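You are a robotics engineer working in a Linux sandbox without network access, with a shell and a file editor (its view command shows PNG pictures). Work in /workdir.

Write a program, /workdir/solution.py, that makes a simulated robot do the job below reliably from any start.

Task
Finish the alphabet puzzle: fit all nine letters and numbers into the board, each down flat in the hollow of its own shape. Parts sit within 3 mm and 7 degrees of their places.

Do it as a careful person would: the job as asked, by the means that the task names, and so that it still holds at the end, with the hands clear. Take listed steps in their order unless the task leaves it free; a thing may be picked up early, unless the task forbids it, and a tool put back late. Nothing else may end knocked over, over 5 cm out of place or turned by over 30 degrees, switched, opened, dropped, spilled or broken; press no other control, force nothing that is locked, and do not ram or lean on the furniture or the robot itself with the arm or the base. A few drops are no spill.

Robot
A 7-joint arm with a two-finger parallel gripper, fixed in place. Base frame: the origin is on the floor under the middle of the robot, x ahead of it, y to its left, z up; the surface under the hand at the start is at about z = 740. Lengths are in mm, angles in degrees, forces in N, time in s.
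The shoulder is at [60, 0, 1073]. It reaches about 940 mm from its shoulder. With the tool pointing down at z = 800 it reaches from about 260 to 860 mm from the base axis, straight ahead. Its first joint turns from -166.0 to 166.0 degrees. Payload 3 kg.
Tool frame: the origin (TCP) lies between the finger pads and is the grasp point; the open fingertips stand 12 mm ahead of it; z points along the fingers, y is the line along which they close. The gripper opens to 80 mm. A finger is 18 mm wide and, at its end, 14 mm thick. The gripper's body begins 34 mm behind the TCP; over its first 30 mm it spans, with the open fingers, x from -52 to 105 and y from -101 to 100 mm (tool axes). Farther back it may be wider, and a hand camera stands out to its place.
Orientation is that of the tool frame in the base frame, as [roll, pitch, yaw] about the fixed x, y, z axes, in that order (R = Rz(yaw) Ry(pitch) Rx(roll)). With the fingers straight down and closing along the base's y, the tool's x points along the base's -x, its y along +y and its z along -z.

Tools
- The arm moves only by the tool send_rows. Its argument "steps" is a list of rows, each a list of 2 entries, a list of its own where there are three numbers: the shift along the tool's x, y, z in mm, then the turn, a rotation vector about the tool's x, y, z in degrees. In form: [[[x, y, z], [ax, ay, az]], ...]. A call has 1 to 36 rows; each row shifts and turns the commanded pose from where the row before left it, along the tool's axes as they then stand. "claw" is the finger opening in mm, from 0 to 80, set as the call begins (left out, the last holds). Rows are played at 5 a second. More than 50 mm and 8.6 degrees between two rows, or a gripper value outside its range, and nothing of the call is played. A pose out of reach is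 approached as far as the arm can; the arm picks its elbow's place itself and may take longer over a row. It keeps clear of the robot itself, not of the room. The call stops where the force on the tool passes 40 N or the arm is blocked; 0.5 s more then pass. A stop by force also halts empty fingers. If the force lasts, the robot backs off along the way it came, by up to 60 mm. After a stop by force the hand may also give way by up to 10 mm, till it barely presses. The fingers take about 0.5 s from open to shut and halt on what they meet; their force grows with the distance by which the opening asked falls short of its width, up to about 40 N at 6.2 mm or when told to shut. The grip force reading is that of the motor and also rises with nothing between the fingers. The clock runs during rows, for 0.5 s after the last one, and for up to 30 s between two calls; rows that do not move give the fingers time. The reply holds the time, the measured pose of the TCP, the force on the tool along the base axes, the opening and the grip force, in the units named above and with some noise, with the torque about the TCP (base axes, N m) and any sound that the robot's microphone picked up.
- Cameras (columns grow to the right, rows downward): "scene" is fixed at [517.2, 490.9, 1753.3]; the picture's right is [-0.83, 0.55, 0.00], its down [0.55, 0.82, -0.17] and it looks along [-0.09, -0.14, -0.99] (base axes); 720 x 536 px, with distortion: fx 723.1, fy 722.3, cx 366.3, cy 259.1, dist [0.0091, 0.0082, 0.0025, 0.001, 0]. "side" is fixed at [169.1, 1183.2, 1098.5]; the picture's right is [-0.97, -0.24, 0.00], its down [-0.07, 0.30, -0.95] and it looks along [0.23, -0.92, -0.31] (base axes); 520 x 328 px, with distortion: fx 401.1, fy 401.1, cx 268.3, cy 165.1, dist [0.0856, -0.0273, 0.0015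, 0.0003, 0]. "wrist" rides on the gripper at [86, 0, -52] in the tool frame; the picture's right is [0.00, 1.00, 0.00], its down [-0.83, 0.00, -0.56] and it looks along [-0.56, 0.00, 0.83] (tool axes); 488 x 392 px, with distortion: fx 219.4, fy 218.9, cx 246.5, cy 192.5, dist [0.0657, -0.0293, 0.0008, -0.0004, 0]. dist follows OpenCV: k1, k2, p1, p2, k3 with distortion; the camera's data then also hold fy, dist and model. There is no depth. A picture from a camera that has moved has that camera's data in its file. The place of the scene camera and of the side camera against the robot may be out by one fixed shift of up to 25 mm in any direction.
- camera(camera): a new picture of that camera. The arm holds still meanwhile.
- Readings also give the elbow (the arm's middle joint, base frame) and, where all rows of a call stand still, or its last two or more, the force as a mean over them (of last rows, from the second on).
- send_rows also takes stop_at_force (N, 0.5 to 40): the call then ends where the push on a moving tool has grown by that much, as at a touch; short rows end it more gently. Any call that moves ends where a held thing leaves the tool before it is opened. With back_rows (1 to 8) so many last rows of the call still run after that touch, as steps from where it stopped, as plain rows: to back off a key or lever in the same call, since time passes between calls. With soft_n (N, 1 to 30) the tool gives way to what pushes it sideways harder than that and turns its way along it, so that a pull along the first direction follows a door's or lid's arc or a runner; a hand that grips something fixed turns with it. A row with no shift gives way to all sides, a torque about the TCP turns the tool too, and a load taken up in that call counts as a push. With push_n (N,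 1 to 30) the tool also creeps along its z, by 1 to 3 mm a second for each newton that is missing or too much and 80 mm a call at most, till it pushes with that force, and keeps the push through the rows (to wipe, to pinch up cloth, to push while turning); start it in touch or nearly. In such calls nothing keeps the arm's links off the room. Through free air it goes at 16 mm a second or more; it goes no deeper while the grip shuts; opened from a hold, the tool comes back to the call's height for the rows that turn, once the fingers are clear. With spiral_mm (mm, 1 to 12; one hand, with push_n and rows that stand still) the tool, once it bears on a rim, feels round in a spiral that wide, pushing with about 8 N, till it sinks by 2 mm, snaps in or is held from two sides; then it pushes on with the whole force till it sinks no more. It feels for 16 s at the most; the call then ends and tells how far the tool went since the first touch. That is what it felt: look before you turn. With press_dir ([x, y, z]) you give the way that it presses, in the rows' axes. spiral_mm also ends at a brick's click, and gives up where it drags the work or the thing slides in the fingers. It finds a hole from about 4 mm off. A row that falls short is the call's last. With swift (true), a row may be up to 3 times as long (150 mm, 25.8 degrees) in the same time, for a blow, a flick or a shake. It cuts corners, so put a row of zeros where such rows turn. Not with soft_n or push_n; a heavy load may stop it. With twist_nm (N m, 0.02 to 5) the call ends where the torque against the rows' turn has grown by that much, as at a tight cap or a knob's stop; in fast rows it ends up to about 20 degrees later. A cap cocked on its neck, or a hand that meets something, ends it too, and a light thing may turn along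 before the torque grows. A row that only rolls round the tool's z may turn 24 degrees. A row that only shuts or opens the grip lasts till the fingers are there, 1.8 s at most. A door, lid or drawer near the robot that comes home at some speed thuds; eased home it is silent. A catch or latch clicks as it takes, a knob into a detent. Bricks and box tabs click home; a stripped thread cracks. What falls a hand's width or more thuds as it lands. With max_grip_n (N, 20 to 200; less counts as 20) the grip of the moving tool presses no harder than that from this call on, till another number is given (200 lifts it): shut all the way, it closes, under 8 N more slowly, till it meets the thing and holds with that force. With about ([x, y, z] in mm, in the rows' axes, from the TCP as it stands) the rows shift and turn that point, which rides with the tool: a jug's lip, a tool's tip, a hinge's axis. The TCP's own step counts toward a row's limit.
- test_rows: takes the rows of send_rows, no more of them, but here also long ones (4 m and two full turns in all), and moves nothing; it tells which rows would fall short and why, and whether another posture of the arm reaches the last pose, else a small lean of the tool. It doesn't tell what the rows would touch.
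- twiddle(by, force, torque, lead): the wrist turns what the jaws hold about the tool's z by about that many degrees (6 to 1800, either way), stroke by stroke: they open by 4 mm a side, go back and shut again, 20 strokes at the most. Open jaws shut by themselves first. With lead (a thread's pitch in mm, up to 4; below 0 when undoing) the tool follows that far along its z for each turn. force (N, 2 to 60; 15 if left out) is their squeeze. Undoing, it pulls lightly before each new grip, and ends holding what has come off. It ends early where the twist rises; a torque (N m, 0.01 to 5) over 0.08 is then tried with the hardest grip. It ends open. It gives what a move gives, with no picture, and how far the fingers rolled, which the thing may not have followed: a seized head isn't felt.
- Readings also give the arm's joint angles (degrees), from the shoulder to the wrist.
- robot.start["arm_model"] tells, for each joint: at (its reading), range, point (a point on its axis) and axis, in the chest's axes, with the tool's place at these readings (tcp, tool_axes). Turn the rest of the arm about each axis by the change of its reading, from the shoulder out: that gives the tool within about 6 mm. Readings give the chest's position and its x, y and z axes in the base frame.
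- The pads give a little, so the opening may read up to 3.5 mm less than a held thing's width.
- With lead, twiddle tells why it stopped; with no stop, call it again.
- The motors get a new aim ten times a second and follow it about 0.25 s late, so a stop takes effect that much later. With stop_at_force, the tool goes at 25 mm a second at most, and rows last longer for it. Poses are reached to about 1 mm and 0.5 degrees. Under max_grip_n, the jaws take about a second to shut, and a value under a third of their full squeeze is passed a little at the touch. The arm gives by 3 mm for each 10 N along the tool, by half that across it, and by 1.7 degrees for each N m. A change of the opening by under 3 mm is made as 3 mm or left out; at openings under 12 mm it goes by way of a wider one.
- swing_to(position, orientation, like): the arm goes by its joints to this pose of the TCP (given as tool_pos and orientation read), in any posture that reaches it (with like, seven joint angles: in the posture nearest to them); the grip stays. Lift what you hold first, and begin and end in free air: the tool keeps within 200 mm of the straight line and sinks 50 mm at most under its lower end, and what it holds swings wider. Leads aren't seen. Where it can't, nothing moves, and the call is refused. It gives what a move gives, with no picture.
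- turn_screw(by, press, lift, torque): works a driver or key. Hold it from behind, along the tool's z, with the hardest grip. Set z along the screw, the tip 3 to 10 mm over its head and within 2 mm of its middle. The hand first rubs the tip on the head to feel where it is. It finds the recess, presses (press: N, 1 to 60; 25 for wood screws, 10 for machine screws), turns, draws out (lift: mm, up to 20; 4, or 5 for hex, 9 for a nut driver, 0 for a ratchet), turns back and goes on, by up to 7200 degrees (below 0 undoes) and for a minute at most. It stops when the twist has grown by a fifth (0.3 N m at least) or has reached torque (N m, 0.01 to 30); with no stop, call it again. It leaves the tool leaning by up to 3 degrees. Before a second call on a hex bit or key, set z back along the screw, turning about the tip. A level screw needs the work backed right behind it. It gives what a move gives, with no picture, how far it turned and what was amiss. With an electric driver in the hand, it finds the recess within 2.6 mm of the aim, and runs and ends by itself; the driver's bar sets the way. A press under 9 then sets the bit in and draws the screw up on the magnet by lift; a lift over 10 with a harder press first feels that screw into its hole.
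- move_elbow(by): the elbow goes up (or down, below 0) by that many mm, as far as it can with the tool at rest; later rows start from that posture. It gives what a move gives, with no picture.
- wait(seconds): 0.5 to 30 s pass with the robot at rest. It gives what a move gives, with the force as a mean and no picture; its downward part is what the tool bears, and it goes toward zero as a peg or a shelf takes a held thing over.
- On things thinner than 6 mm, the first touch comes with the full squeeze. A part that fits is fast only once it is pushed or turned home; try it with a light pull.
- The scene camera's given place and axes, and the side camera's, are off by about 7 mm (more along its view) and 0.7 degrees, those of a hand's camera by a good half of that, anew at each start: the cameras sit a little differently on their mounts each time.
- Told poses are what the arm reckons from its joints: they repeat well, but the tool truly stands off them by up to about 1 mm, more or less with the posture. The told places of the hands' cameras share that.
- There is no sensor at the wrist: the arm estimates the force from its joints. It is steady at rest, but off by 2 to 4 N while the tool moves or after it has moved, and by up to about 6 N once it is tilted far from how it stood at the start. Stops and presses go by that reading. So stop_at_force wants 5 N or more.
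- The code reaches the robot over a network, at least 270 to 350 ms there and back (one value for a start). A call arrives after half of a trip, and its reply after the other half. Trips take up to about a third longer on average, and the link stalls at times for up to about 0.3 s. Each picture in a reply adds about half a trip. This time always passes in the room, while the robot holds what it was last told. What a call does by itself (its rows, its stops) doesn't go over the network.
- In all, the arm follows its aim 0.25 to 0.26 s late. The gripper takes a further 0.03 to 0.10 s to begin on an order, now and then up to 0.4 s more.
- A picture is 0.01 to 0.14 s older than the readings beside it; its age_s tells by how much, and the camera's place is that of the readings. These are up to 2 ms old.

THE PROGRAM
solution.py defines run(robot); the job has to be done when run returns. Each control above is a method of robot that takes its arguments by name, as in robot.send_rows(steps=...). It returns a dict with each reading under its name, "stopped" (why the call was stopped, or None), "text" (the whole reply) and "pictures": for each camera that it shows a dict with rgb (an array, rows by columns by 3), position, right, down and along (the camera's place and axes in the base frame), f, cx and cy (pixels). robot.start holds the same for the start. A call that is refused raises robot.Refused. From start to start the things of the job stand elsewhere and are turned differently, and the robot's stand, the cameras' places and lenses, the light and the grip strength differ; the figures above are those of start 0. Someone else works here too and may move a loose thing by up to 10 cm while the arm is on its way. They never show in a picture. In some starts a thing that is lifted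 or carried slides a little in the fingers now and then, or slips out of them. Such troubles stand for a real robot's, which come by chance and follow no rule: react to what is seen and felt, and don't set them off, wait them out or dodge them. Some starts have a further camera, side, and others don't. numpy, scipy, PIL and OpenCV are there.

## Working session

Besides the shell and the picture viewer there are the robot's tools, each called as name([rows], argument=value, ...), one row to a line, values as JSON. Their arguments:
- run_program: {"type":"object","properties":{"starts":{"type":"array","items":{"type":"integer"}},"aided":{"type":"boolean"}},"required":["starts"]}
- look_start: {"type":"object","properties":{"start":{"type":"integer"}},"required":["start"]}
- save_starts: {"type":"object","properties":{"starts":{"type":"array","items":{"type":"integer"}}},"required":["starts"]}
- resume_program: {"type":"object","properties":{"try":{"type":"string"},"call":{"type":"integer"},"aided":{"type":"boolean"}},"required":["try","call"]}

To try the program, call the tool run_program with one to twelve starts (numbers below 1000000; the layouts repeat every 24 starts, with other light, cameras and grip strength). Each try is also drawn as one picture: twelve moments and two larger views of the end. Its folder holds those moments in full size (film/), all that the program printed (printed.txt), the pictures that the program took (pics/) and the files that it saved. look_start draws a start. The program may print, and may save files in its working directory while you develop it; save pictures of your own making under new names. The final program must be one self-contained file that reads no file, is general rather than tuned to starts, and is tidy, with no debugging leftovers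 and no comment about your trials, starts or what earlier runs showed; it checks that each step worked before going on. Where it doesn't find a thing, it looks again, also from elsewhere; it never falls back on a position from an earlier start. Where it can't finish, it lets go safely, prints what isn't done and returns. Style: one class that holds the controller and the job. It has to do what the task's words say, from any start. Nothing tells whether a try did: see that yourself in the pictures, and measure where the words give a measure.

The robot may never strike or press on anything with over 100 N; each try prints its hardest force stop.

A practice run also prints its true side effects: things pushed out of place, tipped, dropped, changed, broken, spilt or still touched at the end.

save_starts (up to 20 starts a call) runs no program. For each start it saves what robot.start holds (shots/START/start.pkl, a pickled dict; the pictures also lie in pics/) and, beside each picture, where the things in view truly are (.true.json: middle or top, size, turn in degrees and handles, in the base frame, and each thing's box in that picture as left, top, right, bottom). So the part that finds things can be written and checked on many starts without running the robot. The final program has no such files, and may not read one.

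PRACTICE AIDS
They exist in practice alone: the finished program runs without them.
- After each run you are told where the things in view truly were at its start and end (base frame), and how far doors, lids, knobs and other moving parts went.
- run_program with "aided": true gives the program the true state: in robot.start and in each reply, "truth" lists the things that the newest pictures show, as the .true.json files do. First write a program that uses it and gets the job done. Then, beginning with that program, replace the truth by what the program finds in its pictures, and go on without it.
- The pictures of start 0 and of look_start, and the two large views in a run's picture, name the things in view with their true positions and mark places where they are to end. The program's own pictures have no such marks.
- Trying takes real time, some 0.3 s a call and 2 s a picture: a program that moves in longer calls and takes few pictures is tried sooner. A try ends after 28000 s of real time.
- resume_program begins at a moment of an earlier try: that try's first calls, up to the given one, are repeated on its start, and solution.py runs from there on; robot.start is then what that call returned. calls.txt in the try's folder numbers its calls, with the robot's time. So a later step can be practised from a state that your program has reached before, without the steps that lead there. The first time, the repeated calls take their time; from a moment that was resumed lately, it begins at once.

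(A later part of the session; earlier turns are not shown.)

View /tmp/a.png

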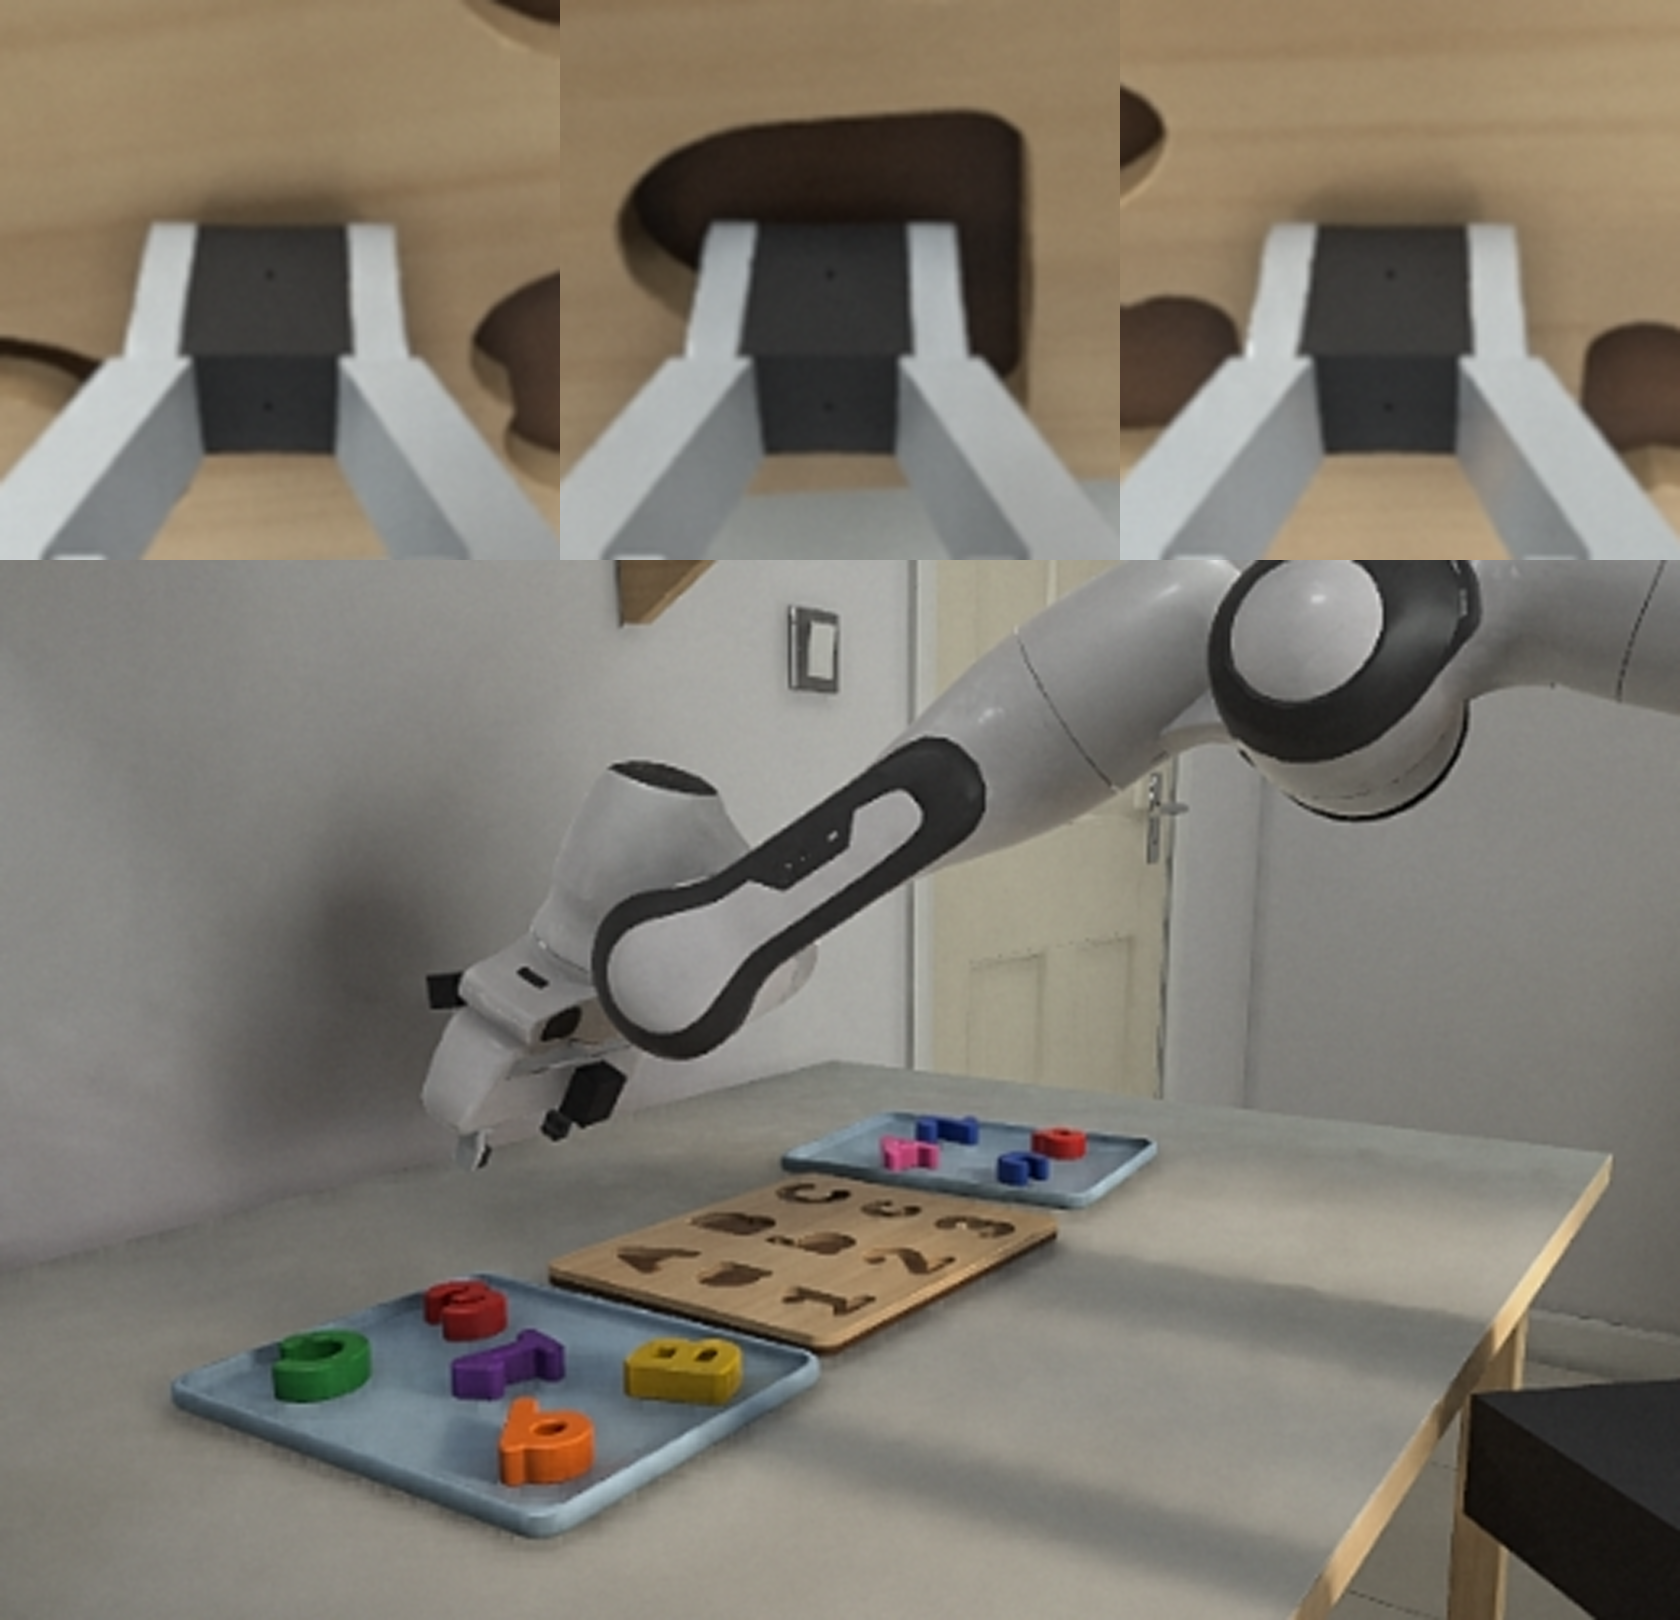

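```bash
cd /workdir; ls; ls dev runs; cat dev/core.py; cat dev/explore_base.py
```

```text
dev
pics
runs
shots
solution.py
start0
dev:
ba2.pkl
ba2.py
ba_board.py
board_ba0.pkl
board_ba1.pkl
board_fit.pkl
core.py
explore_base.py
fing.py
fitboard.py
fitpieces.py
model.py
vis.py

runs:
003_start17
004_start0
005_start1
006_start2
from types import SimpleNamespace

import cv2
import numpy as np
from scipy import ndimage
from scipy.spatial.transform import Rotation

GLYPHS = {
    "A": ("pink", (-86, 69), [[(-18, -21), (0, 21), (18, -21)], [(-12.9, -9), (12.9, -9)]]),
    "B": ("yellow", (0.5, 69), [[(-14.5, -21), (-14.5, 21), (0.5, 10.5, 11, 10.5, 90, -90), (-14.5, 0),
                                 (2.5, -10.5, 12, 10.5, 90, -90), (-14.5, -21)]]),
    "C": ("green", (85, 69), [[(3, 0, 19, 21, 48, 312)]]),
    "a": ("red", (-85.5, 0), [[(-0.5, 0, 13, 13, 0, 360)], [(13.5, -14), (13.5, 14)]]),
    "b": ("orange", (-0.5, 0), [[(0.5, -8, 13, 13, 0, 360)], [(-13.5, -21), (-13.5, 21)]]),
    "c": ("blue", (84.5, 0), [[(3, 0, 14, 14.5, 55, 305)]]),
    "1": ("purple", (-85, -69), [[(-12, 12), (0, 21), (0, -21)], [(-12, -21), (12, -21)]]),
    "2": ("blue", (0.5, -69), [[(-0.5, 9.5, 12.5, 11.5, 160, -45), (-13.5, -21), (13.5, -21)]]),
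    "3": ("red", (86, -69), [[(-1, 10.5, 12, 10.5, 150, -90), (-1, -10.5, 13.5, 10.5, 90, -150)]]),
}
COLOURS = {"pink": (333, 17, 0.30), "red": (0, 11, 0.48), "orange": (20, 9, 0.64), "yellow": (46, 9, 0.60),
           "green": (125, 40, 0.25), "blue": (226, 14, 0.52), "purple": (275, 26, 0.28)}
STROKE, HEIGHT, FILLET, PLAY = 6.0, 18.0, 1.2, 0.9
GRID, SPAN = 0.25, 45.0


class Core:
    def __init__(self):
        self.shapes = {name: self.make_shape(name) for name in GLYPHS}

    @staticmethod
    def frame(position=(0, 0, 0), turn=(0, 0, 0)):
        T = np.eye(4)
        T[:3, :3] = Rotation.from_rotvec(turn, degrees=True).as_matrix()
        T[:3, 3] = position
        return T

    @staticmethod
    def apply(T, points):
        return points @ T[:3, :3].T + T[:3, 3]

    @staticmethod
    def twist(T):
        return np.r_[T[:3, 3], Rotation.from_matrix(T[:3, :3]).as_rotvec(degrees=True)]

    def make_shape(self, name):
        colour, cell, strokes = GLYPHS[name]
        axis = np.arange(-SPAN, SPAN + GRID / 2, GRID)
        x, y = np.meshgrid(axis, axis)
        field = np.full(x.shape, np.inf)
        for stroke in strokes:
            points = []
            for part in stroke:
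                if len(part) == 2:
                    points.append(part)
                else:
                    t = np.radians(np.linspace(part[4], part[5], 40))
                    points += zip(part[0] + part[2] * np.cos(t), part[1] + part[3] * np.sin(t))
            for (ax, ay), (bx, by) in zip(points, points[1:]):
                dx, dy = bx - ax, by - ay
                t = np.clip(((x - ax) * dx + (y - ay) * dy) / (dx * dx + dy * dy + 1e-9), 0, 1)
                field = np.minimum(field, np.hypot(x - ax - t * dx, y - ay - t * dy) - STROKE)
        solid = ndimage.binary_fill_holes(field < 0)
        depth = ndimage.distance_transform_edt(solid) * GRID
        shape = SimpleNamespace(name=name, colour=colour, cell=np.array([*cell, 0.0]), strokes=field,
                                field=np.where(depth > 2, -depth, field))
        shape.centre = np.array([x[field < 0].mean(), y[field < 0].mean()])
        shape.rim, shape.normals = self.outline(shape, 0)
        shape.hollow, shape.hollow_normals = self.outline(shape, PLAY)
        return shape

    @staticmethod
    def distance(shape, points):
        index = [(points[..., 1] + SPAN) / GRID, (points[..., 0] + SPAN) / GRID]
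        beyond = np.maximum(np.abs(points[..., :2]).max(-1) - SPAN, 0)
        return ndimage.map_coordinates(shape.field, index, order=1, mode="nearest") + beyond

    def outline(self, shape, offset):
        contours, _ = cv2.findContours((shape.field < offset).astype(np.uint8), cv2.RETR_EXTERNAL, cv2.CHAIN_APPROX_NONE)
        points = max(contours, key=len)[::3, 0] * GRID - SPAN
        for _ in range(2):
            slope = np.stack([self.distance(shape, points + e) - self.distance(shape, points - e)
                              for e in 0.3 * np.eye(2)], 1) / 0.6
            size = np.linalg.norm(slope, axis=1)
            normals = slope / size[:, None]
            points = points - normals * (self.distance(shape, points) - offset)[:, None]
        pad = ((0, 0), (0, 1))
        return np.pad(points[size > 0.95], pad), np.pad(normals[size > 0.95], pad)

    def make_view(self, picture):
        told = np.eye(4)
        told[:3, :3] = Rotation.from_matrix(np.c_[picture["right"], picture["down"], picture["along"]]).as_matrix()
        told[:3, 3] = picture["position"]
        rgb = picture["rgb"].astype(np.float32)
        return SimpleNamespace(told=told, pose=told, rgb=rgb, hsv=cv2.cvtColor(cv2.GaussianBlur(rgb, (0, 0), 0.6) / 255, cv2.COLOR_RGB2HSV),
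                               focal=np.array([picture["f"], picture.get("fy", picture["f"])]),
                               middle=np.array([picture["cx"], picture["cy"]]),
                               dist=picture.get("dist", np.zeros(5)), masks={}, opening=None)

    @staticmethod
    def pixels(view, points):
        depth = np.maximum(points[..., 2], 1)
        x, y = np.clip(points[..., 0] / depth, -1.6, 1.6), np.clip(points[..., 1] / depth, -1.6, 1.6)
        k1, k2, p1, p2, k3 = view.dist
        r2 = x * x + y * y
        s2 = np.minimum(r2, 2.3)
        gain = 1 + s2 * (k1 + s2 * (k2 + s2 * k3))
        return np.stack([x * gain + 2 * p1 * x * y + p2 * (r2 + 2 * x * x),
                         y * gain + p1 * (r2 + 2 * y * y) + 2 * p2 * x * y], -1) * view.focal + view.middle

    @staticmethod
    def sample(image, uv, how=cv2.INTER_LINEAR):
        uv = uv.astype(np.float32)
        return cv2.remap(image, uv[..., 0], uv[..., 1], how)

    @staticmethod
    def colour_mask(view, colour):
        if colour not in view.masks:
            hue, width, least = COLOURS[colour]
            off = np.abs((view.hsv[..., 0] - hue + 180) % 360 - 180)
            view.masks[colour] = (np.clip((1.25 - off / width) * 2, 0, 1) * np.clip((view.hsv[..., 1] - least) / 0.12 + 0.5, 0, 1)
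                                  * np.clip(view.hsv[..., 2] / 0.04 - 1, 0, 1))
        return view.masks[colour]

    def silhouette(self, shape, eye):
        sight = eye - shape.rim - [0, 0, HEIGHT / 2]
        for _ in range(2):
            slope = np.arctan(-(sight * shape.normals).sum(1) / (sight[:, 2] + 1e-9))
            normals = shape.normals * np.cos(slope)[:, None] + np.outer(np.sin(slope), [0, 0, 1])
            points = shape.rim + FILLET * (normals - shape.normals)
            points[:, 2] += np.where(slope > 0, HEIGHT - FILLET, FILLET)
            sight = eye - points
        beside = points + 1.2 * normals
        levels = np.linspace(FILLET, HEIGHT - FILLET, 16)
        ray = beside[:, None] + (eye - beside)[:, None] * ((levels - beside[:, 2:]) / (eye[2] - beside[:, 2:] + 1e-9))[..., None]
        free = self.distance(shape, ray).min(1) > 0.6
        return points[free], normals[free]

    def search_lines(self, view, T, points, normals, span):
        C = np.linalg.inv(view.pose) @ T
        seen = self.apply(C, points)
        uv = self.pixels(view, seen)
        across = normals @ C[:3, :3].T
        along = np.cross(across, seen)
        tangent = self.pixels(view, seen + 0.1 * along / np.linalg.norm(along, axis=1)[:, None]) - uv
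        n = np.c_[tangent[:, 1], -tangent[:, 0]] / (np.linalg.norm(tangent, axis=1)[:, None] + 1e-12)
        gain = ((self.pixels(view, seen + 0.1 * across) - uv) * n).sum(1) * 10
        size = np.array(view.rgb.shape[1::-1])
        inside = (seen[:, 2] > 20) & (uv > 4).all(1) & (uv < size - 5).all(1)
        return uv, n * np.sign(gain)[:, None], np.abs(gain), inside

    @staticmethod
    def summit(score, steps):
        best = np.clip(score.argmax(1), 1, len(steps) - 2)
        a, b, c = (score[np.arange(len(score)), best + k] for k in (-1, 0, 1))
        shift = np.clip(0.5 * (a - c) / np.minimum(a - 2 * b + c, -1e-9), -1, 1)
        return steps[best] + shift * (steps[1] - steps[0]), np.where((b >= a) & (b >= c), b, 0)

    def piece_edges(self, view, shape, T, span):
        eye = self.apply(np.linalg.inv(T), view.pose[:3, 3])
        points, normals = self.silhouette(shape, eye)
        uv, n, gain, inside = self.search_lines(view, T, points, normals, span)
        points, uv, n, gain = points[inside], uv[inside], n[inside], gain[inside]
        if len(points) < 5:
            return None
        steps = np.arange(-span, span + 0.1, 0.5)
        line = lambda shift: uv[:, None] + n[:, None] * (steps + shift)[:, None]
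        mask = self.colour_mask(view, shape.colour)
        step = np.maximum(self.sample(mask, line(-1.5)), self.sample(mask, line(-2.5))) - self.sample(mask, line(2))
        contrast = np.linalg.norm(self.sample(view.rgb, line(0.5), cv2.INTER_CUBIC) - self.sample(view.rgb, line(-0.5), cv2.INTER_CUBIC), axis=2)
        coarse = (np.maximum(step, 0) * np.sqrt(contrast)).argmax(1)
        near = np.abs(steps - steps[coarse, None]) <= 1
        offset, strength = self.summit(contrast * near, steps)
        found = (step[np.arange(len(step)), coarse] > 0.4) & (strength > 6)
        return SimpleNamespace(view=view, points=points[found], uv=(uv + n * offset[:, None])[found], n=n[found],
                               gain=gain[found], sought=len(points), weight=np.ones(found.sum()))

    def misfit(self, edges, T, camera=None):
        C = np.linalg.inv(edges.view.pose if camera is None else camera) @ T
        return ((self.pixels(edges.view, self.apply(C, edges.points)) - edges.uv) * edges.n).sum(1)

    @staticmethod
    def solve(residuals, x, spread, scale):
        for _ in range(4):
            r = residuals(x)
            J = np.stack([(residuals(x + 0.01 * e) - r) / 0.01 for e in np.eye(len(x))], 1)
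            w = 1 / (1 + (r / scale) ** 2) / (2 * scale) ** 2
            x = x - np.linalg.solve(J.T @ (J * w[:, None]) + np.diag(spread ** -2.0), J.T @ (w * r) + x / spread ** 2)
        return x

    def fit(self, finder, views, start, spread, spans):
        x, spread = np.zeros(6), np.array(spread, float)
        moved = lambda x: start @ self.frame(x[:3], x[3:])
        for span in spans:
            sets = [e for e in (finder(view, moved(x), span) for view in views) if e]
            if sum(len(e.points) for e in sets) < 12:
                return SimpleNamespace(pose=start, support=0.0, count=0, sets=[])
            x = self.solve(lambda x: np.concatenate([self.misfit(e, moved(x)) for e in sets]), x, spread, span / 5)
        errors = np.concatenate([self.misfit(e, moved(x)) for e in sets])
        count = (np.abs(errors) < 0.8).sum()
        return SimpleNamespace(pose=moved(x), support=count / sum(e.sought for e in sets), count=count, sets=sets, errors=errors)
import pickle, time
import numpy as np
from scipy.spatial.transform import Rotation as Rot

def pose_of(r):
    return np.array(r['tool_pos'],float), Rot.from_euler('xyz', r['orientation'], degrees=True).as_matrix()

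def down(yaw, lean=0):
    # tool x points to azimuth yaw; lean about tool y
    c,s=np.cos(np.radians(yaw)),np.sin(np.radians(yaw))
    R=np.array([[c,s,0],[s,-c,0],[0,0,-1.0]])
    return R@Rot.from_rotvec([0,np.radians(lean),0]).as_matrix()

class X:
    def __init__(s, robot):
        s.robot=robot; s.r=robot.start; s.log=[('start',None,robot.start)]
    def call(s,name,**k):
        t=time.time()
        r=getattr(s.robot,name)(**k)
        s.log.append((name,k,r))
        if 'tool_pos' in r: s.r=r
        print(name,{a:b for a,b in k.items() if a!='steps'},len(k.get('steps',[])),'|',r['text'].replace('\n','; ')[:420],list(r.get('pictures',{})), '%.1fs'%(time.time()-t))
        return r
    def rows(s,p,R,step=45,turn=8):
        p0,R0=pose_of(s.r)
        rv=Rot.from_matrix(R0.T@R).as_rotvec()
        n=int(max(1,np.ceil(np.linalg.norm(p-p0)/step),np.ceil(np.degrees(np.linalg.norm(rv))/turn)))
        rows=[];Rk=R0
        for i in range(n):
            rows.append([(Rk.T@(p-p0)/n).tolist(),(np.degrees(rv)/n).tolist()])
            Rk=Rk@Rot.from_rotvec(rv/n).as_matrix()
        return rows
    def go(s,p,R,step=45,turn=8,**k):
        p=np.array(p,float)
        rows=s.rows(p,R,step,turn)
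        for i in range(0,len(rows),36):
            r=s.call('send_rows',steps=rows[i:i+36],**k)
        p1,R1=pose_of(r)
        print('   err',(p1-p).round(2),np.degrees(Rot.from_matrix(R.T@R1).as_rotvec()).round(2))
        return r
    def save(s):
        pickle.dump(s.log,open('log.pkl','wb'))
    def az(s,p): return np.degrees(np.arctan2(p[1],p[0]-60))
    def cur(s):
        p,R=pose_of(s.r)
        y=R[:,1]; yaw=np.degrees(np.arctan2(y[0],-y[1]))
        dy=(yaw-s.az(p)-180+135)%360-135
        Rl=down(yaw).T@R
        return p,dy,np.degrees(np.arctan2(Rl[0,2],Rl[2,2]))
    def goc(s,p,dy,lean=0,step=45,turn=8,**k):
        p=np.array(p,float); p0,dy0,l0=s.cur(); _,R0=pose_of(s.r)
        n=int(max(1,np.ceil(np.linalg.norm(p-p0)/step),np.ceil((np.hypot(abs(dy-dy0)+abs(s.az(p)-s.az(p0)),lean-l0)+.5)/turn)))
        rows=[];pk,Rk=p0,R0
        for i in range(1,n+1):
            t=i/n; pn=p0+(p-p0)*t; Rn=down(s.az(pn)+180+dy0+(dy-dy0)*t,l0+(lean-l0)*t)
            rows.append([(Rk.T@(pn-pk)).tolist(),np.degrees(Rot.from_matrix(Rk.T@Rn).as_rotvec()).tolist()]); pk,Rk=pn,Rn
        for i in range(0,len(rows),36):
            r=s.call('send_rows',steps=rows[i:i+36],**k)
        p1,R1=pose_of(r)
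        print('   err',(p1-p).round(2),np.degrees(Rot.from_matrix(Rk.T@R1).as_rotvec()).round(2))
        return r
    def view(s,c,dy,off,z,lean=0):
        c=np.array(c[:2],float)
        R=down(s.az(c)+180+dy)
        p=np.r_[c-R[:2,0]*off,z]
        s.goc(p,dy+s.az(c)-s.az(p),lean)
        s.call('wait',seconds=0.5)
        s.call('camera',camera='wrist')
```

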